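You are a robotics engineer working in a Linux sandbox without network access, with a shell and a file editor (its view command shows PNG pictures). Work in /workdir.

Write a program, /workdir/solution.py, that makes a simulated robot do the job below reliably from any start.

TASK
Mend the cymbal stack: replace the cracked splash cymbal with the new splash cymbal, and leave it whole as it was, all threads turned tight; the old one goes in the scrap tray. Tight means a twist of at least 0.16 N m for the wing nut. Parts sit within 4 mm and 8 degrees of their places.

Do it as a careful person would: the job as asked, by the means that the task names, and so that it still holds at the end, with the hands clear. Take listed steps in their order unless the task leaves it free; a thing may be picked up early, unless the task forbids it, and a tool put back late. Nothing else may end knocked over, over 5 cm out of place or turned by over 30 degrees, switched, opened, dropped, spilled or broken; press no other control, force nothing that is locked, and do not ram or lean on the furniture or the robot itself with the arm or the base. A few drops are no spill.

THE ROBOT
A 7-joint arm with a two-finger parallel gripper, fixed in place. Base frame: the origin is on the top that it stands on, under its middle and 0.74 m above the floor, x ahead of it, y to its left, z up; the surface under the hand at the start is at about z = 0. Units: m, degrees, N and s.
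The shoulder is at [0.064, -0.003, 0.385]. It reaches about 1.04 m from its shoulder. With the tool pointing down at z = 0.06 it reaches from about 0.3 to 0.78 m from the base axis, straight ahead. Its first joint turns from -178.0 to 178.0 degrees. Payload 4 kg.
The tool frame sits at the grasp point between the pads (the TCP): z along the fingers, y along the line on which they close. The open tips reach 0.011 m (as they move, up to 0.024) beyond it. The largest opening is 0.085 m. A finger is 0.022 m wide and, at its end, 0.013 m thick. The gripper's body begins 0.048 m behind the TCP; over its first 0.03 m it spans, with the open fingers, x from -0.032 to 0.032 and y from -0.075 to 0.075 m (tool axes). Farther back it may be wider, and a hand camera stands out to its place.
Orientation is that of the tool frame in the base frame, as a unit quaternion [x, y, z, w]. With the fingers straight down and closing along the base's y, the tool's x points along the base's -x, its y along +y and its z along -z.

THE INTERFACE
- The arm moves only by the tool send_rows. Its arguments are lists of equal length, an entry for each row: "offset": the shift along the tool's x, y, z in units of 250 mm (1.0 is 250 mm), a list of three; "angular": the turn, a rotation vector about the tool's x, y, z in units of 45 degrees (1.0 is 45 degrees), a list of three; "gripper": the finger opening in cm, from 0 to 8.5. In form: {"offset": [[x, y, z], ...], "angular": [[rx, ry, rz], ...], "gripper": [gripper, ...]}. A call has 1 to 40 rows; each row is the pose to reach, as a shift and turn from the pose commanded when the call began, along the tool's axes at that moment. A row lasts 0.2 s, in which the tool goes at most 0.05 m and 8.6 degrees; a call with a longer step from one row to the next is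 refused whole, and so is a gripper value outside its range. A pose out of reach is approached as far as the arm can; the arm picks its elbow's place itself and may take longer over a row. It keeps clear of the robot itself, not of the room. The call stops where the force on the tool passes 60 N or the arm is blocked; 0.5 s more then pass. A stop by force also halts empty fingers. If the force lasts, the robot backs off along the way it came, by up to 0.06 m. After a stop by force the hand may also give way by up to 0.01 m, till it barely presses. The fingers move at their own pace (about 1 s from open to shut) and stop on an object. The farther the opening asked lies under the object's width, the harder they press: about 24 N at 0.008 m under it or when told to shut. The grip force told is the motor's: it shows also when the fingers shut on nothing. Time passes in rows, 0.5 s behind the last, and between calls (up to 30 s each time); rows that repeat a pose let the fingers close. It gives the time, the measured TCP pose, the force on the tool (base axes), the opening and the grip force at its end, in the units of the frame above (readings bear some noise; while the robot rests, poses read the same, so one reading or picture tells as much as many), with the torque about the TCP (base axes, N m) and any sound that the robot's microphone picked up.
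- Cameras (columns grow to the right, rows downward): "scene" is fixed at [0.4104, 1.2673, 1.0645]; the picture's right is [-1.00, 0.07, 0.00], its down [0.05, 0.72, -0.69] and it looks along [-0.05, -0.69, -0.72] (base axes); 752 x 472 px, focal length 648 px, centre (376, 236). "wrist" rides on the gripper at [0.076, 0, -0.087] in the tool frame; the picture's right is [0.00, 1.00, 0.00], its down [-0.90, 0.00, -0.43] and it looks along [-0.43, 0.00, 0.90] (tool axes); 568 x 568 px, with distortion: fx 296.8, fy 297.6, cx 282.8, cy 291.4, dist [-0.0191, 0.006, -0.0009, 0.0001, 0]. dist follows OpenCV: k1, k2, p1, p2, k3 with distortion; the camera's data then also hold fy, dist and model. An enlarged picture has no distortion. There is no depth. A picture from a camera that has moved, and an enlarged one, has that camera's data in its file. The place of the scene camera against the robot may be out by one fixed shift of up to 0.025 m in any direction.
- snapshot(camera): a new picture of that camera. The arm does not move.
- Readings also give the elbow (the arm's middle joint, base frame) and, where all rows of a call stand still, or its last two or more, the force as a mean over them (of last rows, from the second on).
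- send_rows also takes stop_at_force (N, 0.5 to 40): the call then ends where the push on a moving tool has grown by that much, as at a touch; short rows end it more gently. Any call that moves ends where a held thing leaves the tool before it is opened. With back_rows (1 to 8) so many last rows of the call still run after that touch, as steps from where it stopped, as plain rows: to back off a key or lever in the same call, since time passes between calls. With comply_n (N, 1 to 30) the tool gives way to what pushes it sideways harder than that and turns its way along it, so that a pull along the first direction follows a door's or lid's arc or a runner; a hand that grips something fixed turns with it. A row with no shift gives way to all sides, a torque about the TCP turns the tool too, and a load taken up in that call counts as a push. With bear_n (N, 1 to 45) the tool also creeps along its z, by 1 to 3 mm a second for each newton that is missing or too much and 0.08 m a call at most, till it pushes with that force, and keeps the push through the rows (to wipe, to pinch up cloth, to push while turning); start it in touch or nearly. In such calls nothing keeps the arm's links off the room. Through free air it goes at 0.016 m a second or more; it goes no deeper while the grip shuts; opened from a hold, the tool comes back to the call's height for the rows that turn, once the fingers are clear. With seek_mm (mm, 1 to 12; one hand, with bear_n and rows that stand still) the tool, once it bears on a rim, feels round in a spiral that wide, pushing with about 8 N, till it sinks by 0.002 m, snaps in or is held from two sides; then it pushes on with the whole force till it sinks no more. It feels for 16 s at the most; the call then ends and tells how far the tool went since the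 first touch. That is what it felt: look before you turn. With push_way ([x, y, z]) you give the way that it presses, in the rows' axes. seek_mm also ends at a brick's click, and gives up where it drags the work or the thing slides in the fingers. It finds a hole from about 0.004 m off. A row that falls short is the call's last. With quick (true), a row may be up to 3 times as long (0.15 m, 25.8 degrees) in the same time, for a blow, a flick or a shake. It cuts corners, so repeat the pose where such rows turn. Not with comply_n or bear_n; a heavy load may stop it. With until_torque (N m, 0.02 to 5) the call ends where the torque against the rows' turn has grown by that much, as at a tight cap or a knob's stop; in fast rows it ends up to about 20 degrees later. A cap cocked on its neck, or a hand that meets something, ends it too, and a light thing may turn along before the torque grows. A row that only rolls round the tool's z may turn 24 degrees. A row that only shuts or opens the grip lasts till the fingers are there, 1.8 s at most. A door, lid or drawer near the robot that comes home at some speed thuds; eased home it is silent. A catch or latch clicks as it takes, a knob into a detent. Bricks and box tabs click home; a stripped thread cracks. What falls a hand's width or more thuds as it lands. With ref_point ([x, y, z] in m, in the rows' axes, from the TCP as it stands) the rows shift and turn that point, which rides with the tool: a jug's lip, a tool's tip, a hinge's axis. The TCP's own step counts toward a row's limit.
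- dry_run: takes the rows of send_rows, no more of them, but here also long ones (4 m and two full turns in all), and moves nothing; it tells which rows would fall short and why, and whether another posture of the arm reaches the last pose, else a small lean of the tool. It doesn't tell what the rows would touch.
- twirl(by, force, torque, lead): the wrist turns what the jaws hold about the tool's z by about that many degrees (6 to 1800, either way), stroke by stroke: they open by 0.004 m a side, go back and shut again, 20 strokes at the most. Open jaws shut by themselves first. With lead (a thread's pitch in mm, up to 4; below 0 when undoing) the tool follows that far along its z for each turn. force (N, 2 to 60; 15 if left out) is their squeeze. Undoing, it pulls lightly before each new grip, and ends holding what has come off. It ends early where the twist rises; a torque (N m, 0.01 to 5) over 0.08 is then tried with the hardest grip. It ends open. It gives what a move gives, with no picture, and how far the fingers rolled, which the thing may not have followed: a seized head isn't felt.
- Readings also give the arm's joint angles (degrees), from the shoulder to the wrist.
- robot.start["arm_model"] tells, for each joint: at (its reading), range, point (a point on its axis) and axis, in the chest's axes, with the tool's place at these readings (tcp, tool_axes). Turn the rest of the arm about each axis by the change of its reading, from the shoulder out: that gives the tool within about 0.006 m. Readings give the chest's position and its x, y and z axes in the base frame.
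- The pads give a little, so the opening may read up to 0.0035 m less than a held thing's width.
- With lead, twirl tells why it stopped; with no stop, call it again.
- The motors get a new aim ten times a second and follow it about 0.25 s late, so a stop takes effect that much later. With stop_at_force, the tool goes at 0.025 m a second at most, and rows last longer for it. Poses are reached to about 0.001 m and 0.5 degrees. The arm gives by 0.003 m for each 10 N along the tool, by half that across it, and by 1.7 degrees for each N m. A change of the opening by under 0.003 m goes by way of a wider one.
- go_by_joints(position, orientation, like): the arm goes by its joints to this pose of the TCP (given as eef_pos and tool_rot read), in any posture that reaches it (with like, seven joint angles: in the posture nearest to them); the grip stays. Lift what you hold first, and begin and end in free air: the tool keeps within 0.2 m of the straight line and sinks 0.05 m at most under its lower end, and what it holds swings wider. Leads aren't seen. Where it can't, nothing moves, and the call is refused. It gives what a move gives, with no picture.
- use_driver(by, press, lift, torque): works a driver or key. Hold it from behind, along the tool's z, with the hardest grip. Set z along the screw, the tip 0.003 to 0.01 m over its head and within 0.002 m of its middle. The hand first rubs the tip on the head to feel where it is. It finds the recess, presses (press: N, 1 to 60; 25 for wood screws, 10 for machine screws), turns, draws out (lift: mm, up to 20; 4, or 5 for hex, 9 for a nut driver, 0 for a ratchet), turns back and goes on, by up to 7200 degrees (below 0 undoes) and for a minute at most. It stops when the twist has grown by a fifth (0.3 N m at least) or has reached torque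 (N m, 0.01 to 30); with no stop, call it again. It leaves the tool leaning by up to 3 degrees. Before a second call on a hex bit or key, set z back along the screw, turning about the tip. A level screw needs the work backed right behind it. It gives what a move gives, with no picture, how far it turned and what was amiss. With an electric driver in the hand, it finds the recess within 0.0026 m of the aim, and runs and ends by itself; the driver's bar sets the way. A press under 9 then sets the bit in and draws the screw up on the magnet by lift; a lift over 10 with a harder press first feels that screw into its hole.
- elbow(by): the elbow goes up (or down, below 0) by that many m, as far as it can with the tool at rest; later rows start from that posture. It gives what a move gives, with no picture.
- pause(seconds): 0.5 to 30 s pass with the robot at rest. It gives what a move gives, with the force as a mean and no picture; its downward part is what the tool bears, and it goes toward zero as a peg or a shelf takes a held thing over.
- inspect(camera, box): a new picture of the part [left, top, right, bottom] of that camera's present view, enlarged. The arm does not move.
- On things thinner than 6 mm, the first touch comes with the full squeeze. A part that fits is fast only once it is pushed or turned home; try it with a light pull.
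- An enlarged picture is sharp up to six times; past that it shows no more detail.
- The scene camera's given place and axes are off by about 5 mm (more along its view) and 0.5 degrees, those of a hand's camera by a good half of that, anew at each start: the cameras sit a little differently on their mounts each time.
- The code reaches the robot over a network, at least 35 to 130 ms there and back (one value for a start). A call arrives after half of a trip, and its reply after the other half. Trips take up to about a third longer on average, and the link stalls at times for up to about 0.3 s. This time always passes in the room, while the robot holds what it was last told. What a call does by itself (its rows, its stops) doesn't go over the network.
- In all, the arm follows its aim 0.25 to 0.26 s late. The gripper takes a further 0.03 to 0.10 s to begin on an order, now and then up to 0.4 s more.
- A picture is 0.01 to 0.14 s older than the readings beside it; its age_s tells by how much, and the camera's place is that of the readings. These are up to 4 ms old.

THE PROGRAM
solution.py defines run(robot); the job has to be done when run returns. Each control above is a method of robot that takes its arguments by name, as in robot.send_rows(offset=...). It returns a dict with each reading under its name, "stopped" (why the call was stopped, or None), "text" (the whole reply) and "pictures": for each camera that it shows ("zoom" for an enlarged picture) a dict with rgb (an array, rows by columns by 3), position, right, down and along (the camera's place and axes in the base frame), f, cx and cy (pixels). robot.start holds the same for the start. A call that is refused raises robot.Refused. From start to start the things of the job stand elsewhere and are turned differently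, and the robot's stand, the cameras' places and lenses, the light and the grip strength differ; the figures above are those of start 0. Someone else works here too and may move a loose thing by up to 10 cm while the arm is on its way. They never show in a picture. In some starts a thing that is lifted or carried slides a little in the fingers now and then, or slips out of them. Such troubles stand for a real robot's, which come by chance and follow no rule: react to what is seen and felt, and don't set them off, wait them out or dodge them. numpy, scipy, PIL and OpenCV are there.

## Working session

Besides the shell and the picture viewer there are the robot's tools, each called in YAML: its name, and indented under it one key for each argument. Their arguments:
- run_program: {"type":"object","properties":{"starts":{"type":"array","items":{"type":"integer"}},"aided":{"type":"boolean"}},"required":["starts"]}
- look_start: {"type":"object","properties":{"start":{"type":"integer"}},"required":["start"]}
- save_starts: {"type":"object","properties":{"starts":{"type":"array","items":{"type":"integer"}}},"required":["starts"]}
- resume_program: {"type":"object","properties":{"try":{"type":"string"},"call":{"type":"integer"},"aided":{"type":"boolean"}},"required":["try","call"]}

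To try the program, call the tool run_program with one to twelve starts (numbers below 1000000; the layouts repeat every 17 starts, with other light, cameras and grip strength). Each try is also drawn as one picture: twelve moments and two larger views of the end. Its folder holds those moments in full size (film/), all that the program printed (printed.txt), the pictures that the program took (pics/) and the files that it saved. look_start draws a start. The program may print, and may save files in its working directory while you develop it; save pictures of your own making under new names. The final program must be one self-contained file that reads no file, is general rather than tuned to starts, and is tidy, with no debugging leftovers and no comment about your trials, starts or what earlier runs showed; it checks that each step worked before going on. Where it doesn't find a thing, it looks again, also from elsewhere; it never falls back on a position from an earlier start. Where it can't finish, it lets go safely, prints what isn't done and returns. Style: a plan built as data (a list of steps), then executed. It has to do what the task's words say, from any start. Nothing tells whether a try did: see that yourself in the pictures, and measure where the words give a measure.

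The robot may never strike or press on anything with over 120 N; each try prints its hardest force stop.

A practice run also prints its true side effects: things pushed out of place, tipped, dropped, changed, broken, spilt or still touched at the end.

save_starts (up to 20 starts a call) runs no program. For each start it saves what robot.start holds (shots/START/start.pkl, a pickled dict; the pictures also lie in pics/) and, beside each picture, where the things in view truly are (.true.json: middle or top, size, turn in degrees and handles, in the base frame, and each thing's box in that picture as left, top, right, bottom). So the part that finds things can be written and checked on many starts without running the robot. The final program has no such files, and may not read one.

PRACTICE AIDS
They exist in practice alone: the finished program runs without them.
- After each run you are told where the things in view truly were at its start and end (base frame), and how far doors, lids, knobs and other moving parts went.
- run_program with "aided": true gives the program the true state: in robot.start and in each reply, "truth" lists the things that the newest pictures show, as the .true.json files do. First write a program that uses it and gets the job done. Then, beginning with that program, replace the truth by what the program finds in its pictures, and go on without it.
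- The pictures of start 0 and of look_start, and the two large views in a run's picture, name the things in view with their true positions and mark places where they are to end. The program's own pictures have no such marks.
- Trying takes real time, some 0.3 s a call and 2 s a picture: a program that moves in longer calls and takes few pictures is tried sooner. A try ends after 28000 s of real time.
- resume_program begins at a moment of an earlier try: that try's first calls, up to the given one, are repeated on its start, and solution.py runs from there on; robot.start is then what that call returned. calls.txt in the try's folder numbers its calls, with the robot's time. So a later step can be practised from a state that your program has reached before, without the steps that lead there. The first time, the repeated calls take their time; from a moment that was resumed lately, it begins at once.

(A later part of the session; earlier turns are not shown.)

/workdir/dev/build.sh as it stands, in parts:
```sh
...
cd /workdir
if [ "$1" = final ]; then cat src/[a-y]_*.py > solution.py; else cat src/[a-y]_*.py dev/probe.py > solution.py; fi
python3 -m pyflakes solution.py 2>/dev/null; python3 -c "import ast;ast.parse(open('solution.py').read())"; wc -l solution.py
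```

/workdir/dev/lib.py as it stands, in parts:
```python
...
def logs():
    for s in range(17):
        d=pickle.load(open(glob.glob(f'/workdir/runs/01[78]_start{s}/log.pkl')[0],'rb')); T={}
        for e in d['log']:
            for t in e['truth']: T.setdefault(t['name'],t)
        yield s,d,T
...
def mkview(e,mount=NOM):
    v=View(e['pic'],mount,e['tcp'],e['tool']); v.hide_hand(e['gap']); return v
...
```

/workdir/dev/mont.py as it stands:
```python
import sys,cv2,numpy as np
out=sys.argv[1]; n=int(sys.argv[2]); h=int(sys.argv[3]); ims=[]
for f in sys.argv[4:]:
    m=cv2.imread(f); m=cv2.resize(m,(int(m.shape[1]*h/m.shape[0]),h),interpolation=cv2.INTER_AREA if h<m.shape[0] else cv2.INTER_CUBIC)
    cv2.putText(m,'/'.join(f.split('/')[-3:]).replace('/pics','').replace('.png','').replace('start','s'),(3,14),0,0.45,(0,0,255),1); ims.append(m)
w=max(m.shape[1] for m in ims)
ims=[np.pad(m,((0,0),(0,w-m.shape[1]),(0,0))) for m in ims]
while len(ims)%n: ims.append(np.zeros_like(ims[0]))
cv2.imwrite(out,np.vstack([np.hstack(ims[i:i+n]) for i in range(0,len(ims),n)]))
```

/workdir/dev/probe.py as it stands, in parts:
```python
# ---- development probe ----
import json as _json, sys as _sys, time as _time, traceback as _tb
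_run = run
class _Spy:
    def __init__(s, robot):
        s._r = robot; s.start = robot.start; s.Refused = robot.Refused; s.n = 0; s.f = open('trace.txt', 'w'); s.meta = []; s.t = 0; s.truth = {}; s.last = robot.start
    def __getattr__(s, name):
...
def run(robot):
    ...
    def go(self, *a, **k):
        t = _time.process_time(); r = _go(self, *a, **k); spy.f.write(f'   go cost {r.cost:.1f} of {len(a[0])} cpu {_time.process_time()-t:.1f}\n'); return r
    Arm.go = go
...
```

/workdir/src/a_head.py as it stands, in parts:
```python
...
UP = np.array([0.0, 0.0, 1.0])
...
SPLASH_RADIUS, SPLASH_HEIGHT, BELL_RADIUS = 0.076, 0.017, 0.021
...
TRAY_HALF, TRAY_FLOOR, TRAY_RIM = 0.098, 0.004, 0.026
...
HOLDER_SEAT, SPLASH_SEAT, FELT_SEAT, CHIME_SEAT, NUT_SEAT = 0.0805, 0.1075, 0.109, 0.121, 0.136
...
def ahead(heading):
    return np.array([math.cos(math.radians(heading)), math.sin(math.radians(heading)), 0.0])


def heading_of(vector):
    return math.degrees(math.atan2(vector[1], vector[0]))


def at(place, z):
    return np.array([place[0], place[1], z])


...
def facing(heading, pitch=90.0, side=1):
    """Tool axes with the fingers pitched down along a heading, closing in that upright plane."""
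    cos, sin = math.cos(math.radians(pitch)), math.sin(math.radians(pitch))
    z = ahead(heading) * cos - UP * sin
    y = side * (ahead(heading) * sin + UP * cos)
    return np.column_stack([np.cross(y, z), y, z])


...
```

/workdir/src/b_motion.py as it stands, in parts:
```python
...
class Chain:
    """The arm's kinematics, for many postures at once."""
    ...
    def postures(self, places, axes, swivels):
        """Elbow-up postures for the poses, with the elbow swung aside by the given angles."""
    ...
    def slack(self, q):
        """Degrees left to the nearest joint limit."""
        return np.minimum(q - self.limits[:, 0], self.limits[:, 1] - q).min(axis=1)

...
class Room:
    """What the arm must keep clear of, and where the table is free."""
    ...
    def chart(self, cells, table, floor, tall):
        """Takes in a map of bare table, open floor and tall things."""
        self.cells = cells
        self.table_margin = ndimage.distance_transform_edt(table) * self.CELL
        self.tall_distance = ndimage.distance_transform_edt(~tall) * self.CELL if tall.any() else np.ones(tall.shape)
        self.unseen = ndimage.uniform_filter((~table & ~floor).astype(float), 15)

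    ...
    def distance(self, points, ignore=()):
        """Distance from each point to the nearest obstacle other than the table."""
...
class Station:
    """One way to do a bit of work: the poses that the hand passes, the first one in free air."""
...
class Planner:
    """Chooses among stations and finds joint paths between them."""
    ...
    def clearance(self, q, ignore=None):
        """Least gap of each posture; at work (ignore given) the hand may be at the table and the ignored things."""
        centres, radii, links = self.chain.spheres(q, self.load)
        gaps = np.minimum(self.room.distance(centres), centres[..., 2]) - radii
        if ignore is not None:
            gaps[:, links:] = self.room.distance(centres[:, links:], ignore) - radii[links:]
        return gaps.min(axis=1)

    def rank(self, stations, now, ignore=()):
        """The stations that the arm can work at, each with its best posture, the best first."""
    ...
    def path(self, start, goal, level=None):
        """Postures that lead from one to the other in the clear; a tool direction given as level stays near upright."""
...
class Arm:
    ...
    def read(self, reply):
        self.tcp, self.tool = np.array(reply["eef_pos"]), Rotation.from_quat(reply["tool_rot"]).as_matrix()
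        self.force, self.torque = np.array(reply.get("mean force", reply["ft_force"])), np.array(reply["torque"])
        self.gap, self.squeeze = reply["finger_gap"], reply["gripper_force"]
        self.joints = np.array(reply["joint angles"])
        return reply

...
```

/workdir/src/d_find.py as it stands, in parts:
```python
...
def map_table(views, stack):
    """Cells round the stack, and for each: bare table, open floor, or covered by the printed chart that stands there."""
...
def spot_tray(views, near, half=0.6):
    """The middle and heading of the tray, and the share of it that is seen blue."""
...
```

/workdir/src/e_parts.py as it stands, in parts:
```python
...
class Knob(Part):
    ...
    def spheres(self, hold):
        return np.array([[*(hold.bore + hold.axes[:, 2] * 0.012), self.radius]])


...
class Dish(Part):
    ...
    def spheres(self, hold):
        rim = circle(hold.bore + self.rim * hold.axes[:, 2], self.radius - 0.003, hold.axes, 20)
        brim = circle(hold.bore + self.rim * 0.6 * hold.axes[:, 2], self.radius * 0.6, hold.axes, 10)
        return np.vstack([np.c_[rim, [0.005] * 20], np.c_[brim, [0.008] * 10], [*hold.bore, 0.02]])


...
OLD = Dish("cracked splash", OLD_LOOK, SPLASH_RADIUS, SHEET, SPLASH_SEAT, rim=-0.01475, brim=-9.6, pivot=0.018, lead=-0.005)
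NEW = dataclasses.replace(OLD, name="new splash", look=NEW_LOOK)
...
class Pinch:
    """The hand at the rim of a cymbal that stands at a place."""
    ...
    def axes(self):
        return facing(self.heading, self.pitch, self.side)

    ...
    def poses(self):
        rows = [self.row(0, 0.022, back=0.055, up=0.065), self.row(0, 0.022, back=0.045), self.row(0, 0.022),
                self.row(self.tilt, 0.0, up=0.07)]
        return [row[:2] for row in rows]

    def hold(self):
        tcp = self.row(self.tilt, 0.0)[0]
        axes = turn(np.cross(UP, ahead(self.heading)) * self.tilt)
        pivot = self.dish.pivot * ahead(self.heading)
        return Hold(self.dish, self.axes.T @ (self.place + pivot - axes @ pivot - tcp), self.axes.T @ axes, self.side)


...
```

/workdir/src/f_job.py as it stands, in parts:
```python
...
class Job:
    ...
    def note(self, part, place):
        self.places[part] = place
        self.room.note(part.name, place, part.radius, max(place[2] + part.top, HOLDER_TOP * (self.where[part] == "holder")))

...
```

```bash
cd /workdir; cut -c1-210 runs/020_start8/trace.txt | grep -v "nut_is_fast\|grip_anew" | sed 's/step>//' 
```

```text
1 0 survey>lookouts>room [486.3, 70.6, 313.0] h90 F[0.1, 0.5, -0.2] T-0.02 g85.0/0 PIC0 new[309, 43, 74]/0 chime[530, 20, 131]/0 felt[530, 20, 129]/0 nut[530, 20, 147]/0 cracked[530, 20, 101]/0 
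   spot r54 [526.3, 16.6, 0.0] 0.75 0.0
   spot r54 [540.3, -3.4, 0.0] 0.35 0.0
2 4 survey>move [486.9, 70.6, 431.8] h90 F[0.3, -1.8, 0.0] T-0.02 g85.0/0 
3 7 survey>look_down>go>go [500.1, 43.0, 409.7] h46 F[0.0, 0.3, 0.0] T-0.01 g85.0/0 q[-17, 27, -37, 76, 16, 88, 117] dq1 
4 9 survey>look_down>go>go [527.6, 4.2, 443.3] h2 F[-0.9, -0.4, -0.1] T0.01 g85.0/0 q[-1, 22, -3, 73, 1, 86, 90] dq3 
   go cost 0.2 of 2 cpu 0.0
5 9 survey>look_down>look [527.6, 4.2, 443.3] h2 F[-0.9, -0.4, -0.1] T0.01 g85.0/0 PIC1 new[309, 43, 74]/0 chime[530, 20, 131]/0 felt[530, 20, 129]/0 nut[530, 20, 147]/0 cracked[530, 20, 101]/0 
   spot r54 [528.3, 22.6, 0.0] 0.97 0.0
6 20 survey>look_down>go>go [526.8, 34.6, 442.8] h-178 F[0.1, 0.3, 0.4] T-0.02 g85.0/0 q[6, 21, 3, 73, -1, 86, -92] dq3 
   go cost 0.6 of 1 cpu 0.0
7 20 survey>look_down>look [526.8, 34.6, 442.8] h-178 F[0.1, 0.3, 0.4] T-0.02 g85.0/0 PIC2 new[309, 43, 74]/0 chime[530, 20, 131]/0 felt[530, 20, 129]/0 nut[530, 20, 147]/0 cracked[530, 20, 101]/0 
   spot r76 [308.3, 48.6, 80.5] 0.93 0.0
   spot r76 [308.3, 40.6, 80.5] 0.91 0.0
8 25 measure>go>go [526.7, 62.8, 270.7] h-178 F[-0.2, -0.2, 0.0] T0.01 g85.0/0 q[9, 29, 2, 94, -2, 57, -94] dq2 
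   go cost 1.5 of 6 cpu 0.1
9 26 measure>move [526.7, 62.6, 271.1] h-178 F[-0.0, -0.1, -0.2] T0.0 g85.0/0 
10 26 measure>look [526.7, 62.6, 271.1] h-178 F[-0.0, -0.1, -0.2] T0.0 g85.0/0 PIC3 new[309, 43, 74]/0 chime[530, 20, 131]/0 felt[530, 20, 129]/0 nut[530, 20, 147]/0 cracked[530, 20, 101]/0 
11 29 measure>move [476.6, 66.2, 230.8] h-88 F[0.4, -0.3, -0.1] T0.02 g85.0/0 
12 29 measure>look [476.6, 66.2, 230.8] h-88 F[0.4, -0.3, -0.1] T0.02 g85.0/0 PIC4 new[309, 43, 74]/0 chime[530, 20, 131]/0 felt[530, 20, 129]/0 nut[530, 20, 147]/0 cracked[530, 20, 101]/0 
13 33 measure>move [574.6, -25.5, 230.9] h2 F[0.5, -0.2, -0.9] T0.02 g85.0/0 
14 33 measure>look [574.6, -25.5, 230.9] h2 F[0.5, -0.2, -0.9] T0.02 g85.0/0 PIC5 new[309, 43, 74]/0 chime[530, 20, 131]/0 felt[530, 20, 129]/0 nut[530, 20, 147]/0 cracked[530, 20, 101]/0 
15 34 measure>move [528.7, 12.5, 205.7] h2 F[-0.7, 0.0, -0.1] T-0.02 g85.0/0 
16 34 measure>look [528.7, 12.5, 205.7] h2 F[-0.7, 0.0, -0.1] T-0.02 g85.0/0 PIC6 new[309, 43, 74]/0 chime[530, 20, 131]/0 felt[530, 20, 129]/0 nut[530, 20, 147]/0 cracked[530, 20, 101]/0 
   spot r10 [530.1, 20.3, 136.0] 0.63 0.0
   spot r10 [530.1, 19.6, 136.0] 0.63 0.0
   spot r10 [530.1, 20.3, 136.0] 0.68 0.0
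   spot r10 [530.1, 19.6, 136.0] 0.41 0.0
17 39 unscrew>move [528.9, 12.4, 205.6] h2 F[0.1, 0.0, -0.0] T-0.01 g36.5/0 
18 40 unscrew>go>go [529.0, 11.9, 260.5] h2 F[0.4, 0.6, 0.0] T0.02 g36.5/0 q[-27, 38, -46, 94, 31, 61, 64] dq0 
19 44 unscrew>go>go [529.7, 19.8, 216.9] h-90 F[-0.4, 0.7, 0.1] T0.01 g36.5/0 q[1, 34, -1, 97, 1, 49, -3] dq1 
   go cost 0.6 of 12 cpu 0.1
20 45 unscrew>move [529.9, 19.6, 190.4] h-90 F[0.8, -0.1, 0.4] T0.0 g36.5/0 
21 47 unscrew>move [530.4, 20.1, 162.0] h-90 F[-0.7, -0.1, 0.1] T0.04 g36.5/0 
22 48 unscrew>settle>shift>move [530.0, 20.2, 163.5] h-90 F[-0.4, -0.5, -0.8] T-0.01 g36.5/0 
23 49 unscrew>shut_on>grip>move [530.0, 20.1, 163.4] h-90 F[0.2, -0.3, 0.2] T0.0 g21.8/27 
24 51 unscrew>wind [530.1, 20.3, 163.5] h-40 F[-0.7, 0.1, 0.8] T-0.03 g20.2/27 
25 53 unscrew>wind [529.8, 20.1, 164.1] h91 F[1.5, 2.5, 0.7] T-0.03 g20.2/27 
29 62 unscrew>wind [529.6, 19.9, 165.5] h90 F[-0.8, 0.8, -0.4] T-0.05 g20.3/27 
33 71 unscrew>wind [529.8, 19.9, 165.4] h90 F[2.4, 2.2, -3.8] T-0.03 g20.7/27 
37 80 unscrew>wind [530.2, 20.0, 166.2] h90 F[1.2, -2.1, -0.3] T0.05 g20.4/27 
41 89 unscrew>wind [530.6, 20.1, 166.7] h90 F[2.4, 0.3, 0.2] T-0.04 g20.3/27 
45 99 unscrew>wind [530.9, 20.0, 167.8] h90 F[3.7, 1.8, 0.5] T0.01 g20.3/27 
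49 109 unscrew>wind [530.5, 20.0, 168.1] h90 F[2.4, 0.0, -0.6] T0.01 g20.6/27 
53 118 unscrew>wind [529.5, 20.0, 169.0] h90 F[3.1, 1.9, -0.2] T-0.02 g20.6/27 
57 127 unscrew>wind [529.5, 20.1, 169.2] h90 F[-1.4, 0.9, -0.3] T-0.03 g20.4/27 
61 135 unscrew>wind [529.6, 20.0, 170.1] h90 F[0.7, 0.5, -0.7] T0.03 g20.5/27 
65 144 unscrew>wind [530.2, 20.0, 170.3] h90 F[2.5, 0.8, 0.7] T-0.01 g20.3/27 
69 153 unscrew>wind [529.9, 20.0, 170.8] h90 F[-1.1, 0.2, -0.2] T0.05 g20.4/26 
76 165 unscrew>wind [530.1, 19.8, 171.8] h90 F[0.8, 0.3, 0.6] T-0.01 g20.6/26 
82 173 unscrew>lift>shift>move [528.9, 20.2, 217.7] h90 F[0.1, 0.1, -0.6] T-0.02 g20.6/27 
83 175 park>go>go [529.2, 20.5, 260.8] h90 F[-0.5, -0.7, -0.3] T0.01 g20.6/27 q[-35, 49, -68, 93, 47, 71, 138] dq0 
84 178 park>go>go [541.6, -53.4, 223.1] h22 F[0.1, -0.6, -0.4] T0.0 g20.6/26 q[-25, 45, -34, 83, 24, 68, 99] dq0 
85 181 park>go>go [604.9, -155.1, 259.7] h-45 F[0.4, 0.9, -0.7] T0.03 g20.6/26 q[-16, 42, -1, 73, 1, 66, 60] dq1 
86 183 park>go>go [604.4, -155.3, 86.7] h-45 F[-0.6, 0.1, -0.8] T-0.01 g20.6/27 q[-16, 56, 0, 80, 0, 44, 61] dq0 
   go cost 2.0 of 240 cpu 0.8
87 185 park>sink>shift>move [604.5, -154.4, 43.4] h-45 F[-0.5, -0.7, -0.4] T-0.02 g20.6/27 
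88 188 park>sink>shift>move [604.3, -155.3, 28.5] h-45 F[-0.9, 0.4, 0.3] T0.01 g20.6/26 stopped in row 11: the force on the tool changed by as much as was asked; the commanded pose now lies on the r
89 189 park>grip>move [604.3, -155.3, 28.4] h-45 F[-0.2, -0.2, 0.2] T0.01 g36.9/0 
90 190 park>shift>move [604.0, -155.7, 93.8] h-45 F[0.5, 0.2, -0.5] T0.02 g36.9/0 
91 191 take_dish>move [604.0, -155.8, 93.0] h-45 F[0.1, -0.4, 0.1] T-0.02 g21.5/0 
92 193 take_dish>go>go [603.6, -156.3, 260.4] h-45 F[0.4, -0.1, -0.3] T0.01 g21.5/0 q[-17, 42, -2, 73, 1, 65, 61] dq1 
93 196 take_dish>go>go [526.6, -8.6, 211.6] h22 F[0.6, -0.4, -0.4] T0.04 g21.5/0 q[15, 52, -2, 76, 28, 82, 91] dq1 
94 198 take_dish>go>go [506.5, 129.0, 260.3] h102 F[0.2, 0.1, -0.6] T0.01 g21.5/0 q[48, 61, 0, 79, 52, 98, 122] dq0 
95 199 take_dish>go>go [506.4, 129.0, 216.1] h102 F[0.2, 0.4, 0.1] T-0.04 g21.5/0 q[48, 66, 0, 78, 52, 96, 119] dq0 
   go cost 0.2 of 50 cpu 0.4
96 200 take_dish>move [508.2, 119.2, 161.0] h102 F[0.4, 0.1, 0.5] T-0.01 g21.5/0 
97 202 take_dish>move [511.5, 107.2, 148.7] h102 F[0.9, 0.8, -0.5] T-0.02 g21.5/0 
98 202 take_dish>settle>shift>move [511.1, 107.1, 149.2] h102 F[-0.4, 0.0, 0.2] T0.02 g21.5/0 
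99 203 take_dish>settle>shift>move [510.8, 108.0, 148.2] h102 F[-0.1, -0.6, 0.2] T0.02 g21.5/0 
100 206 take_dish>move [517.6, 77.0, 148.4] h102 F[0.6, -0.8, -0.3] T-0.01 g21.5/0 
101 208 take_dish [516.2, 77.9, 141.9] h102 F[0.2, -0.4, 1.3] T0.0 g2.0/22 
102 210 take_dish>lift>shift>move [516.5, 78.9, 225.0] h102 F[0.6, -0.4, -1.0] T-0.01 g2.0/21 
103 212 park>go>go [517.0, 79.4, 259.9] h102 F[-0.1, -1.0, -1.0] T-0.01 g2.0/21 q[44, 59, 1, 86, 55, 93, 120] dq0 
104 215 park>go>go [693.0, 111.5, 260.2] h105 F[-0.2, 0.3, -1.1] T0.01 g2.0/21 q[30, 63, -1, 50, 49, 87, 153] dq1 
105 216 park>go>go [693.6, 112.1, 121.0] h106 F[0.2, 0.2, -0.8] T0.04 g2.0/22 q[31, 74, -1, 50, 50, 79, 144] dq1 
   go cost 3.8 of 72 cpu 0.4
106 219 park>sink>shift>move [692.2, 111.9, 58.7] h106 F[0.0, -0.1, -0.6] T0.0 g2.0/21 
107 221 park>sink>shift>move [692.5, 111.9, 51.5] h106 F[0.7, 1.0, 0.1] T0.01 g2.0/21 stopped in row 7: the force on the tool changed by as much as was asked; the commanded pose now lies on the ro
108 226 park>leave_rim [676.9, 168.4, 29.3] h106 F[0.5, 0.5, -0.5] T-0.01 g12.6/0 
109 227 park>leave_rim>move [676.6, 173.7, 94.5] h106 F[-0.1, 0.1, -1.0] T-0.02 g12.6/0 
110 228 take_knob>move [676.3, 173.3, 95.4] h105 F[0.2, 0.1, 0.3] T0.0 g51.9/0 
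111 230 take_knob>go>go [676.8, 172.5, 259.9] h106 F[-0.4, 0.7, -0.7] T0.0 g51.9/0 q[35, 65, -2, 43, 47, 93, 152] dq0 
112 232 take_knob>go>go [615.2, 75.0, 205.3] h91 F[-0.7, 0.5, 0.3] T0.0 g51.9/0 q[18, 50, -4, 71, 26, 70, 149] dq3 
113 234 take_knob>go>go [529.6, 20.5, 199.2] h60 F[-0.3, 0.6, -0.4] T0.0 g51.9/0 q[2, 35, 0, 99, 1, 46, 147] dq1 
   go cost 2.6 of 12 cpu 0.1
114 235 take_knob>move [530.1, 21.1, 165.5] h60 F[0.3, 0.4, 0.2] T-0.01 g51.9/0 
115 237 take_knob>move [529.3, 20.0, 133.9] h60 F[0.7, -0.4, 0.0] T0.02 g51.9/0 
116 239 take_knob>shut_on>grip>move [529.5, 19.9, 133.8] h60 F[-0.1, -0.0, -0.0] T0.0 g37.0/21 
117 241 take_knob>lift>shift>move [529.6, 19.7, 208.7] h60 F[-0.4, -0.3, 0.3] T-0.05 g37.0/21 
118 243 park>go>go [529.6, 19.4, 260.7] h60 F[-1.1, -0.7, 1.2] T0.0 g37.0/21 q[2, 30, -1, 95, 1, 55, 147] dq1 
119 246 park>go>go [605.1, -255.5, 85.1] h0 F[-0.2, -0.5, 0.6] T-0.03 g37.0/21 q[-26, 60, 0, 70, 0, 50, 115] dq1 
   go cost 2.2 of 240 cpu 0.6
120 248 park>sink>shift>move [604.5, -255.0, 40.5] h0 F[0.3, -0.5, 0.9] T0.0 g37.0/21 
121 251 park>sink>shift>move [604.9, -255.3, 24.7] h0 F[-0.1, -0.3, 0.0] T-0.03 g37.0/20 stopped in row 10: the force on the tool changed by as much as was asked; the commanded pose now lies on the r
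122 252 park>grip>move [604.4, -254.5, 24.6] h0 F[-0.1, 0.1, 0.1] T-0.01 g52.1/0 
123 253 park>shift>move [604.0, -253.7, 89.5] h-0 F[0.1, 0.2, -0.9] T-0.01 g52.1/0 
124 254 take_dish>move [605.0, -254.4, 89.9] h-0 F[0.0, -0.2, -0.1] T0.0 g22.0/0 
125 258 take_dish>go>go [605.7, -254.5, 380.8] h-0 F[-0.5, -0.4, -0.1] T-0.02 g22.0/0 q[-26, 43, -3, 47, 2, 90, 114] dq2 
126 260 take_dish>go>go [527.4, -45.3, 300.6] h43 F[-1.3, 0.7, -0.6] T0.03 g22.0/0 q[17, 49, 4, 69, 31, 96, 119] dq2 
127 263 take_dish>go>go [482.2, 137.5, 380.0] h-65 F[0.7, -0.8, 0.1] T0.0 g22.0/0 q[62, 56, 13, 91, 59, 102, 125] dq1 
128 265 take_dish>go>go [481.9, 137.3, 167.7] h-71 F[-0.3, 0.5, 0.4] T-0.04 g22.0/0 q[60, 82, 9, 79, 54, 97, 112] dq2 
   go cost 1.9 of 50 cpu 0.3
129 266 take_dish>move [486.2, 127.7, 114.2] h-70 F[0.8, 0.3, 0.0] T-0.04 g22.0/0 
130 268 take_dish>move [491.0, 115.9, 100.3] h-71 F[0.6, -0.3, 0.1] T-0.01 g22.0/0 
131 268 take_dish>settle>shift>move [489.7, 117.4, 101.1] h-73 F[0.3, 0.2, -0.4] T-0.02 g22.0/0 
132 269 take_dish>settle>shift>move [490.3, 116.5, 100.0] h-73 F[-0.5, 0.0, 0.2] T0.0 g22.0/0 
133 272 take_dish>move [503.4, 85.9, 100.4] h-73 F[-0.5, 0.1, 0.1] T0.02 g22.0/0 
134 274 take_dish [501.9, 86.2, 103.1] h-71 F[0.6, 0.0, 0.0] T0.06 g2.4/22 
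135 277 take_dish>lift>shift>move [502.0, 87.5, 199.8] h-69 F[-0.2, -0.1, -1.8] T-0.01 g2.4/22 
136 278 scrap>go>go [501.9, 87.1, 259.9] h-69 F[0.3, 0.3, -1.0] T-0.02 g2.4/22 q[57, 69, 13, 93, 59, 93, 112] dq0 
137 281 scrap>go>go [734.8, 10.4, 153.9] h111 F[-0.6, -0.6, -2.3] T0.01 g2.4/22 q[26, 77, 0, 56, 70, 80, 138] dq0 
   go cost 4.8 of 36 cpu 0.3
138 286 scrap>move [763.7, -70.5, 94.0] h110 F[0.5, -0.9, -2.7] T0.01 g2.4/21 
139 288 scrap>move [764.9, -70.1, 79.2] h110 F[0.5, 0.3, -0.9] T-0.04 g2.4/21 stopped in row 9: the force on the tool changed by as much as was asked; the commanded pose now lies on the ro
140 290 scrap>grip>move [765.0, -70.1, 79.1] h110 F[-0.0, 0.2, -0.3] T0.0 g16.0/0 
141 291 scrap>move [760.1, -58.9, 67.2] h110 F[-0.6, -0.6, -1.4] T-0.01 g16.0/1 
142 293 scrap>move [754.0, -40.4, 61.9] h110 F[-0.4, 0.5, -0.3] T0.02 g16.0/0 
143 295 scrap>move [743.1, -13.5, 62.8] h110 F[0.1, -1.2, 0.3] T-0.03 g16.0/0 
144 296 scrap>move [733.6, 15.5, 149.9] h110 F[0.5, -0.3, -1.1] T0.02 g16.0/0 
145 299 take_dish>locate>look_down>go>go [549.4, -27.4, 266.9] h84 F[0.1, 0.5, 0.4] T-0.03 g16.0/0 q[16, 39, 0, 88, 34, 69, 141] dq0 
146 301 take_dish>locate>look_down>go>go [335.1, 31.8, 334.0] h60 F[0.5, 0.4, -1.1] T0.01 g16.0/0 q[5, 1, -1, 120, 0, 59, 143] dq1 
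   go cost 0.3 of 12 cpu 0.0
147 301 take_dish>locate>look_down>look [335.1, 31.8, 334.0] h60 F[0.5, 0.4, -1.1] T0.01 g16.0/0 PIC7 felt[529, 20, 101]/0 new[309, 43, 74]/0 chime[705, 69, 10]/0 felt[706, 68, 8]/0 nut[605, -155, 12]/0 cracked
   spot r76 [309.3, 43.6, 80.5] 0.94 0.0
148 303 take_dish>move [335.1, 31.8, 333.7] h60 F[-0.2, 0.0, 0.1] T0.01 g21.9/0 
149 305 take_dish>go>go [340.8, 100.5, 235.8] h80 F[-0.1, 0.0, 0.0] T0.0 g21.9/0 q[37, 42, 6, 97, 11, 82, 127] dq1 
150 308 take_dish>go>go [313.3, 168.1, 140.5] h83 F[0.3, -0.1, 0.7] T0.01 g21.9/0 q[67, 82, 11, 74, 22, 105, 109] dq0 
   go cost 0.9 of 50 cpu 0.2
151 308 take_dish>confirm>look [313.3, 168.1, 140.5] h83 F[0.3, -0.1, 0.7] T0.01 g21.9/0 PIC8 new[309, 43, 74]/0 chime[705, 69, 10]/0 felt[706, 68, 8]/0 nut[605, -155, 12]/0 cracked[781, -119, 13]/0 
   spot r76 [310.6, 41.0, 80.5] 0.54 0.0
152 309 take_dish>move [312.3, 159.7, 84.5] h86 F[-0.7, 0.0, -0.1] T0.0 g21.9/0 
153 311 take_dish>move [311.9, 146.7, 73.0] h86 F[0.7, -0.1, 0.3] T-0.02 g21.9/0 
154 313 take_dish>move [311.2, 113.1, 72.9] h86 F[-0.7, -0.3, -0.1] T0.0 g21.9/0 
155 317 take_dish [310.4, 115.2, 86.2] h86 F[-0.1, -0.0, -0.2] T-0.03 g2.5/22 
156 319 take_dish>lift>shift>move [310.7, 115.4, 153.0] h87 F[0.5, -0.4, -1.4] T0.01 g2.5/22 
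   TROUBLE ('no clear way for the arm',)
   TROUBLE ('no clear way for the arm',)
   TROUBLE ('no clear way for the arm',)
```

View /workdir/runs/020_start8/film.png

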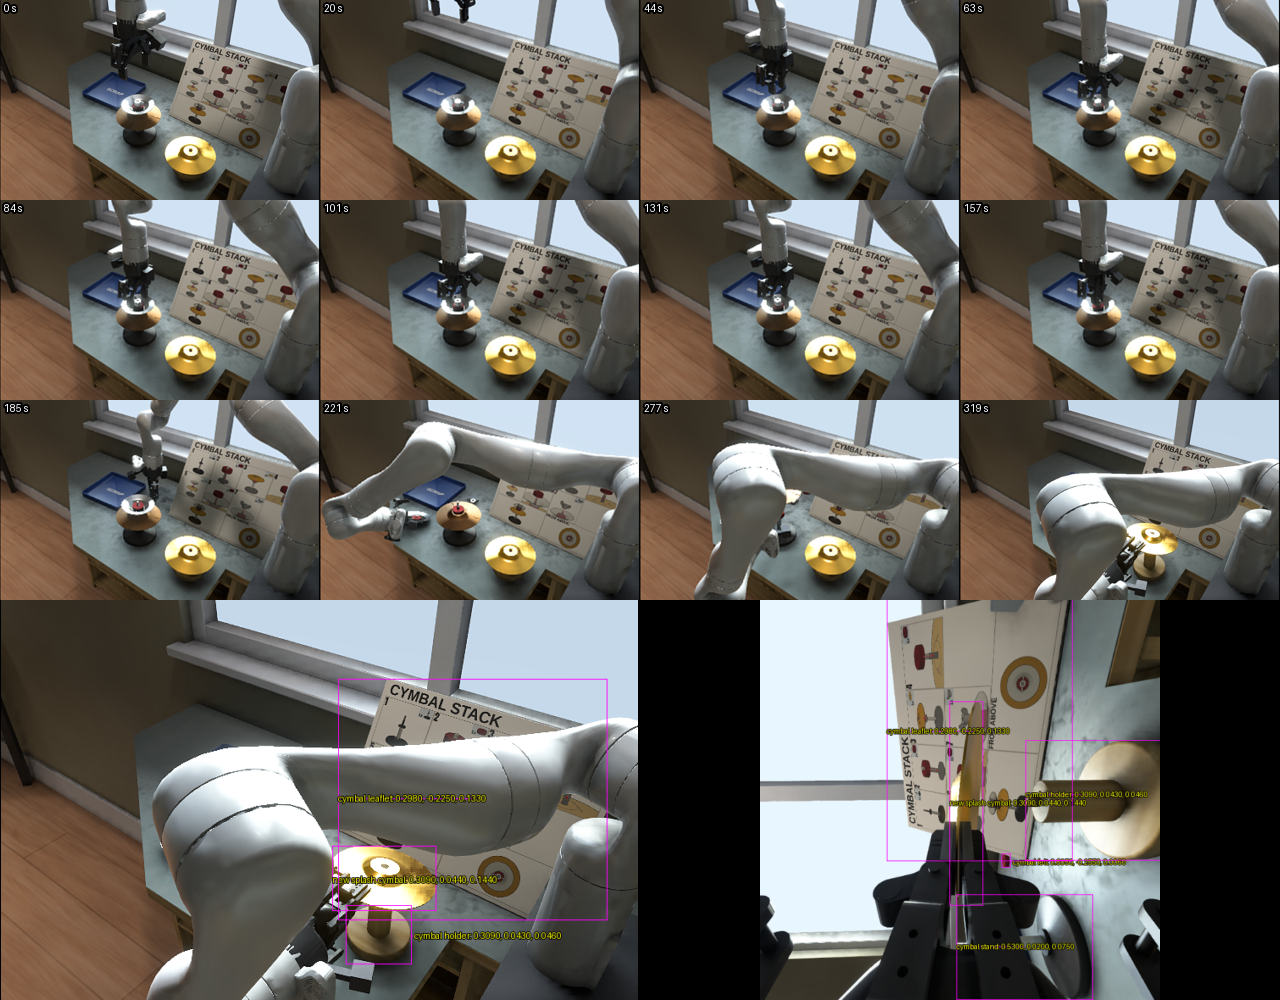

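```bash
cd /workdir && python3 - <<'E'
p='dev/probe.py'; s=open(p).read()
s=s.replace('''        t = _time.process_time(); r = _go(self, *a, **k); spy''','''        room = self.planner.room
        if room.cells is not None and not hasattr(spy, 'mapped'):
            spy.mapped = 1; _pk.dump(dict(cells=room.cells[0, 0], table_margin=room.table_margin.astype('f4'), tall_distance=room.tall_distance.astype('f4'), unseen=room.unseen.astype('f4'), start={k: v for k, v in robot.start.items() if k != 'pictures'}), open('room.pkl', 'wb'))
        spy.gos.append(dict(n=spy.n, things=dict(room.things), tray=room.tray, load=self.planner.load, joints=self.joints, stations=[(x.poses, x.cost) for x in a[0]], k=k, a=a[1:])); _pk.dump(spy.gos, open('gos.pkl', 'wb'))
        t = _time.process_time(); r = _go(self, *a, **k); spy''').replace("import json as _json,","import pickle as _pk, json as _json,").replace("s.truth = {};","s.truth = {}; s.gos = [];")
open(p,'w').write(s)
E
cat >> dev/lib.py <<'E'
def loadgo(folder,i=-1):
    R=pickle.load(open(folder+'/room.pkl','rb')); g=pickle.load(open(folder+'/gos.pkl','rb'))[i]
    room=Room(); room.cells=R['cells'].reshape(1,1,2); room.table_margin,room.tall_distance,room.unseen=R['table_margin'],R['tall_distance'],R['unseen']
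    room.things,room.tray=g['things'],g['tray']; pl=Planner(Chain(R['start']),room); pl.load=g['load']
    return pl,g
E
cat > dev/t9.py <<'E'
exec(open('/workdir/dev/lib.py').read())
st=pickle.load(open('/workdir/shots/8/start.pkl','rb'))
room=Room(); pl=Planner(Chain(st),room)
rod=np.array([0.530,0.020,0]); room.note('stack',rod,0.078,0.159)
pin=Pinch(NEW,np.array([0.309,0.043,HOLDER_SEAT]),-94,3.0,1,NEW.lead); hold=pin.hold(); pl.load=NEW.spheres(hold)
print(hold)
seat=at(rod,NEW.seat)
stations=[]
for sw in range(-120,121,10):
    p=Pinch(NEW,seat,sw,-3.0,1,NEW.lead); s=Station(p.poses()[::-1],p); s.poses[0]=at(rod,0.205)-p.axes@hold.bore,p.axes; stations.append(s)
now=np.array([67,80,11,74,22,105,109.])
r=pl.rank(stations,now,('stack',)); print([(x.way.heading,round(x.cost,1)) for x in r])
for x in r[:6]: print(x.posture, pl.clearance(np.array([now,x.posture])), pl.path(now,x.posture))
E
python3 dev/t9.py; cut -c1-230 runs/020_start0/trace.txt | tail -22
```

```text
Hold(part=Dish(name='new splash', look=Round(rims=((0.076, -0.014000000000000002),), cell=0.002, paint=(28, 62, 0.5), patch=(0.025, 0.07, -0.01)), radius=0.076, top=0.0015, seat=0.1075, rim=-0.01475, brim=-9.6, pivot=0.018, lead=-0.005, width=0.002), bore=array([-0.  ,  0.  ,  0.07]), axes=array([[ 1.  , -0.07, -0.  ],
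       [ 0.01,  0.17,  0.99],
       [-0.07, -0.98,  0.17]]), side=1)
[]
116 236 park>go>go [610.4, 264.3, 84.4] h45 F[-0.5, -0.4, -0.8] T0.0 g36.5/14 q[26, 61, 1, 68, -1, 51, 110] dq1 
   go cost 1.5 of 240 cpu 0.4
117 238 park>sink>shift>move [610.0, 263.9, 41.5] h45 F[-0.3, -1.1, -0.8] T-0.03 g36.5/14 
118 241 park>sink>shift>move [610.6, 263.2, 25.1] h45 F[0.3, 0.1, 1.3] T-0.02 g36.5/14 stopped in row 11: the force on the tool changed by as much as was asked; the commanded pose now lies on the r
119 242 park>grip>move [610.4, 264.0, 25.0] h45 F[0.2, 0.0, 0.3] T0.01 g52.1/0 
120 243 park>shift>move [610.5, 264.9, 90.5] h45 F[-0.4, -0.5, -0.3] T0.01 g52.1/0 
121 244 take_dish>move [610.9, 264.8, 89.7] h45 F[0.0, -0.2, -0.1] T0.01 g21.8/0 
122 247 take_dish>go>go [610.8, 266.3, 320.6] h45 F[-0.2, 0.2, 0.7] T0.02 g21.8/0 q[25, 46, -1, 53, 0, 81, 109] dq2 
123 250 take_dish>go>go [385.1, 297.3, 252.3] h90 F[-0.3, 0.2, 0.2] T-0.01 g21.8/0 q[61, 54, -6, 74, 36, 97, 109] dq0 
124 252 take_dish>go>go [237.0, 417.4, 319.7] h-13 F[-0.3, -0.3, -0.8] T0.02 g21.8/0 q[100, 62, -7, 93, 69, 109, 111] dq5 
125 254 take_dish>go>go [237.2, 416.5, 167.4] h-11 F[0.4, 0.3, -0.6] T0.0 g21.8/0 q[98, 81, -9, 83, 70, 107, 101] dq2 
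   go cost 5.5 of 50 cpu 0.3
126 255 take_dish>move [247.4, 414.2, 112.0] h-12 F[-0.2, -0.3, 0.1] T0.03 g21.8/0 
127 256 take_dish>move [259.2, 412.5, 100.5] h-11 F[-0.2, -0.2, 0.1] T0.01 g21.8/0 
128 257 take_dish>settle>shift>move [258.7, 411.4, 100.2] h-11 F[0.8, -0.6, 0.1] T0.0 g21.8/0 
129 258 take_dish>settle>shift>move [258.9, 412.5, 100.5] h-11 F[0.1, 0.0, 0.6] T0.0 g21.8/0 
130 260 take_dish>move [290.9, 405.0, 99.9] h-11 F[-0.3, -0.3, 0.5] T0.01 g21.8/0 
131 263 take_dish [290.4, 404.8, 103.6] h-12 F[-0.2, -0.1, 0.2] T0.03 g2.5/19 
132 266 take_dish>lift>shift>move [290.2, 404.9, 200.0] h-10 F[-0.1, -0.8, -1.6] T0.01 g2.5/19 
   TROUBLE ('no clear way for the arm',)
   TROUBLE ('no clear way for the arm',)
   TROUBLE ('no clear way for the arm',)
```

```bash
cd /workdir && cat >> dev/t9.py <<'E'
s=stations[4]
q,miss=pl.chain.postures(np.array([s.poses[0][0]]),np.array([s.poses[0][1]]),np.array([0]))
print(q,miss,pl.clearance(q),pl.chain.slack(q))
c,r,l=pl.chain.spheres(q,pl.load); print(np.c_[c[0]*1e3,(room.distance(c)[0]-r)*1e3].round(0))
E
python3 dev/t9.py | tail -58
```

```text
       [-0.07, -0.98,  0.17]]), side=1)
[]
[[ 44.31  79.85   0.05  71.39  60.4  108.42 -65.21]] [0.] [-0.01] [8.58]
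[[138.  69. 403. 129.]
 [197. 126. 418. 168.]
 [256. 184. 433. 224.]
 [307. 233. 446. 269.]
 [360. 286. 459. 320.]
 [381. 308. 404. 297.]
 [402. 330. 349. 270.]
 [422. 352. 294. 252.]
 [443. 374. 238. 247.]
 [464. 396. 183. 254.]
 [473. 346. 186. 210.]
 [481. 297. 188. 160.]
 [490. 247. 191. 111.]
 [498. 204. 193.  70.]
 [504. 165. 195.  40.]
 [507. 148. 246.  80.]
 [508. 143. 147.  25.]
 [515. 105. 237.  62.]
 [516. 101. 161. -11.]
 [519.  83. 200.  23.]
 [579. 201. 194.  85.]
 [439. 189. 194.  89.]
 [538. 263. 211. 141.]
 [538. 261. 171. 132.]
 [601.  39. 191.  27.]
 [592.  60. 193.  29.]
 [577.  77. 196.  32.]
 [557.  89. 197.  33.]
 [535.  94. 198.  34.]
 [512.  92. 199.  35.]
 [491.  83. 198.  34.]
 [474.  68. 197.  33.]
 [462.  49. 195.  31.]
 [457.  27. 192.  28.]
 [459.   4. 190.  26.]
 [468. -17. 187.  23.]
 [483. -34. 185.  21.]
 [502. -46. 183.  19.]
 [525. -51. 182.  18.]
 [547. -49. 182.  18.]
 [568. -40. 183.  19.]
 [586. -25. 184.  20.]
 [597.  -5. 186.  22.]
 [603.  17. 188.  24.]
 [574.  32. 197.  30.]
 [559.  56. 200.  33.]
 [533.  66. 201.  34.]
 [506.  59. 201.  34.]
 [488.  38. 199.  32.]
 [486.  10. 196.  29.]
 [500. -14. 193.  26.]
 [527. -24. 191.  24.]
 [554. -17. 191.  24.]
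 [572.   4. 193.  26.]
 [530.  20. 205.  26.]]
```

```bash
cd /workdir && cat > dev/t10.py <<'E'
exec(open('/workdir/dev/lib.py').read())
mounts=pickle.load(open('dev/mounts.pkl','rb'))
for s,d,T in logs():
    st=pickle.load(open(f'/workdir/shots/{s}/start.pkl','rb'))
    room=Room(); pl=Planner(Chain(st),room)
    rod=at(T['cymbal stand']['centre'],0); room.note('stack',rod,0.02,0.15); room.note('new',T['new splash cymbal']['centre'],0.076,0.09)
    views=[mkview(e) for e in d['log'][:4]]
    room.chart(*map_table(views,rod)); tr=spot_tray(views,rod); room.tray=tr.place[:2],tr.heading
    out=[]
    for side in (1,-1):
        hold=Pinch(OLD,at(rod,OLD.seat),0,-3.0,side,OLD.lead).hold(); pl.load=OLD.spheres(hold)
        centre=at(room.tray[0],TRAY_FLOOR); stations=[]
        for heading in range(0, 360, 10):
            axes = facing(heading, 22.0, hold.side)
            normal = axes @ hold.axes[:, 2]
            downhill = ahead(heading) * normal[2] - UP * (normal @ ahead(heading))
            far_edge = axes @ hold.bore + OLD.rim * normal + SPLASH_RADIUS * downhill
            tcp = centre + (SPLASH_RADIUS - 0.003) * ahead(heading) - far_edge
            stations.append(Station([(tcp - 0.1 * downhill + 0.02 * UP, axes), (tcp + 0.012 * UP, axes), (tcp, axes),
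                                     (at(tcp - 0.07 * ahead(heading), 0.08), axes)], heading))
        r=pl.rank(stations,np.array(st['joint angles']),('tray',))
        out.append([(int((x.way-heading_of(centre)+180)%360-180),round(float(x.cost),1)) for x in r[:4]])
    print(s,centre,np.linalg.norm(centre).round(2),out)
E
python3 dev/t10.py
```

```text
0 [0.6  0.49 0.  ] 0.77 [[(-59, 0.6), (-49, 1.3)], [(-59, 0.3), (-49, 3.6)]]
1 [ 0.49 -0.58  0.  ] 0.76 [[(-59, 0.3), (-69, 0.4), (-49, 1.5)], [(-69, 1.0), (-59, 1.1), (-49, 4.9)]]
2 [0.63 0.47 0.  ] 0.78 [[(-56, 0.7), (-66, 1.0), (-46, 2.4)], [(-56, 0.5), (-66, 0.7), (-46, 3.8)]]
3 [0.63 0.5  0.  ] 0.8 [[(-58, 0.4), (-48, 0.5), (-38, 2.7)], [(-58, 0.2), (-48, 0.8), (-38, 3.5)]]
4 [0.63 0.48 0.  ] 0.79 [[(-57, 0.5), (-47, 1.3), (-37, 5.7)], [(-57, 0.3), (-47, 2.9)]]
5 [0.62 0.45 0.  ] 0.77 [[(-65, 0.4), (-55, 0.4), (-45, 1.3)], [(-65, 0.2), (-55, 0.3), (-45, 4.1)]]
6 [ 0.49 -0.58  0.  ] 0.76 [[(-59, 0.3), (-69, 0.3), (-49, 1.5)], [(-69, 0.9), (-59, 1.1), (-49, 5.1)]]
7 [ 0.45 -0.58  0.  ] 0.73 [[(-68, 0.3), (-78, 1.0), (-58, 4.5)], [(-78, 1.6), (-68, 2.5)]]
8 [ 0.78 -0.12  0.  ] 0.79 [[(-71, 3.2), (-61, 3.8)], [(-71, 3.1)]]
9 [0.63 0.47 0.  ] 0.79 [[(-56, 0.6), (-66, 1.5), (-46, 2.0), (-36, 5.6)], [(-56, 0.3), (-66, 1.2), (-46, 3.1)]]
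10 [0.03 0.25 0.  ] 0.25 [[], []]
11 [ 0.41 -0.62  0.  ] 0.75 [[(-73, 0.2), (-63, 0.3), (-53, 0.3), (-43, 1.1)], [(-53, 0.8), (-63, 0.8), (-73, 0.8), (-43, 3.1)]]
12 [0.66 0.45 0.  ] 0.8 [[(-64, 0.6), (-54, 0.6), (-44, 1.2), (-34, 5.5)], [(-64, 0.2), (-54, 0.2), (-44, 2.5)]]
13 [0.63 0.5  0.  ] 0.8 [[(-58, 2.5)], [(-58, 5.5)]]
14 [0.6  0.42 0.  ] 0.73 [[(-65, 0.5), (-55, 0.5), (-45, 3.6)], [(-65, 0.2), (-55, 1.1), (-45, 4.8)]]
15 [0.62 0.41 0.  ] 0.74 [[(-63, 0.6), (-53, 0.7), (-43, 2.2)], [(-63, 0.4), (-53, 0.5), (-43, 4.3)]]
16 [0.61 0.41 0.  ] 0.73 [[(-64, 0.5), (-54, 0.6), (-44, 1.7), (65, 6.8)], [(-64, 0.2), (-54, 0.3), (-44, 4.0), (65, 6.4)]]
```

```bash
cd /workdir && python3 - <<'E'
import json,glob
for t in json.load(open(glob.glob('shots/8/pics/*scene.true.json')[0])) if isinstance(json.load(open(glob.glob('shots/8/pics/*scene.true.json')[0])),list) else json.load(open(glob.glob('shots/8/pics/*scene.true.json')[0])).values():
    print(t)
E
python3 dev/mont.py v/m.png 2 600 runs/020_start0/film/$(ls runs/020_start0/film | tail -1) shots/10/pics/000_scene.png; ls runs/020_start0/film runs/020_start0/pics
```

```text
0.0
[{'name': 'cymbal stand', 'centre': [0.53, 0.02, 0.075], 'size': [0.12, 0.12, 0.15], 'yaw': 180.0, 'tilt': 0, 'foot_top_z': [0.0, 0.15], 'box': [289, 239, 368, 347]}, {'name': 'new splash cymbal', 'centre': [0.309, 0.043, 0.074], 'size': [0.152, 0.152, 0.017], 'yaw': -178.0, 'tilt': 0, 'foot_top_z': [0.065, 0.082], 'box': [388, 321, 509, 413]}, {'name': 'cup chime', 'centre': [0.53, 0.02, 0.131], 'size': [0.108, 0.108, 0.02], 'yaw': -180.0, 'tilt': 0, 'foot_top_z': [0.121, 0.141], 'box': [285, 223, 363, 271]}, {'name': 'cymbal felt', 'centre': [0.53, 0.02, 0.129], 'size': [0.038, 0.036, 0.012], 'yaw': 180.0, 'tilt': 0, 'foot_top_z': [0.123, 0.135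], 'box': [311, 243, 339, 264]}, {'name': 'wing nut', 'centre': [0.53, 0.02, 0.147], 'size': [0.05, 0.022, 0.023], 'yaw': 180.0, 'tilt': 0, 'foot_top_z': [0.136, 0.159], 'box': [309, 229, 339, 253]}, {'name': 'cracked splash cymbal', 'centre': [0.53, 0.02, 0.101], 'size': [0.152, 0.152, 0.017], 'yaw': -180.0, 'tilt': 0, 'foot_top_z': [0.092, 0.109], 'box': [273, 248, 379, 308]}, {'name': 'scrap tray', 'top': [0.785, -0.118, 0.004], 'size': [0.19, 0.19], 'yaw': -176.0}, {'name': 'cymbal holder', 'centre': [0.309, 0.043, 0.046], 'size': [0.1, 0.1, 0.091], 'yaw': -178.0, 'tilt': 0, 'foot_top_z': [0.0, 0.091], 'box': [408, 348, 482, 429]}, {'name': 'cymbal leaflet', 'centre': [0.298, -0.225, 0.133], 'size': [0.42, 0.193, 0.265], 'yaw': 180.0, 'tilt': 0, 'foot_top_z': [0.0, 0.265], 'box': [397, 93, 703, 377]}]
runs/020_start0/film:
00_0s.png
01_17s.png
02_35s.png
03_53s.png
04_73s.png
05_93s.png
06_112s.png
07_137s.png
08_162s.png
09_192s.png
10_229s.png
11_266s.png

runs/020_start0/pics:
000_scene.json
000_scene.png
000_wrist.json
000_wrist.png
001_scene.json
001_scene.png
005_wrist.json
005_wrist.png
008_wrist.json
008_wrist.png
012_zoom.json
012_zoom.png
014_zoom.json
014_zoom.png
017_zoom.json
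017_zoom.png
019_zoom.json
019_zoom.png
```

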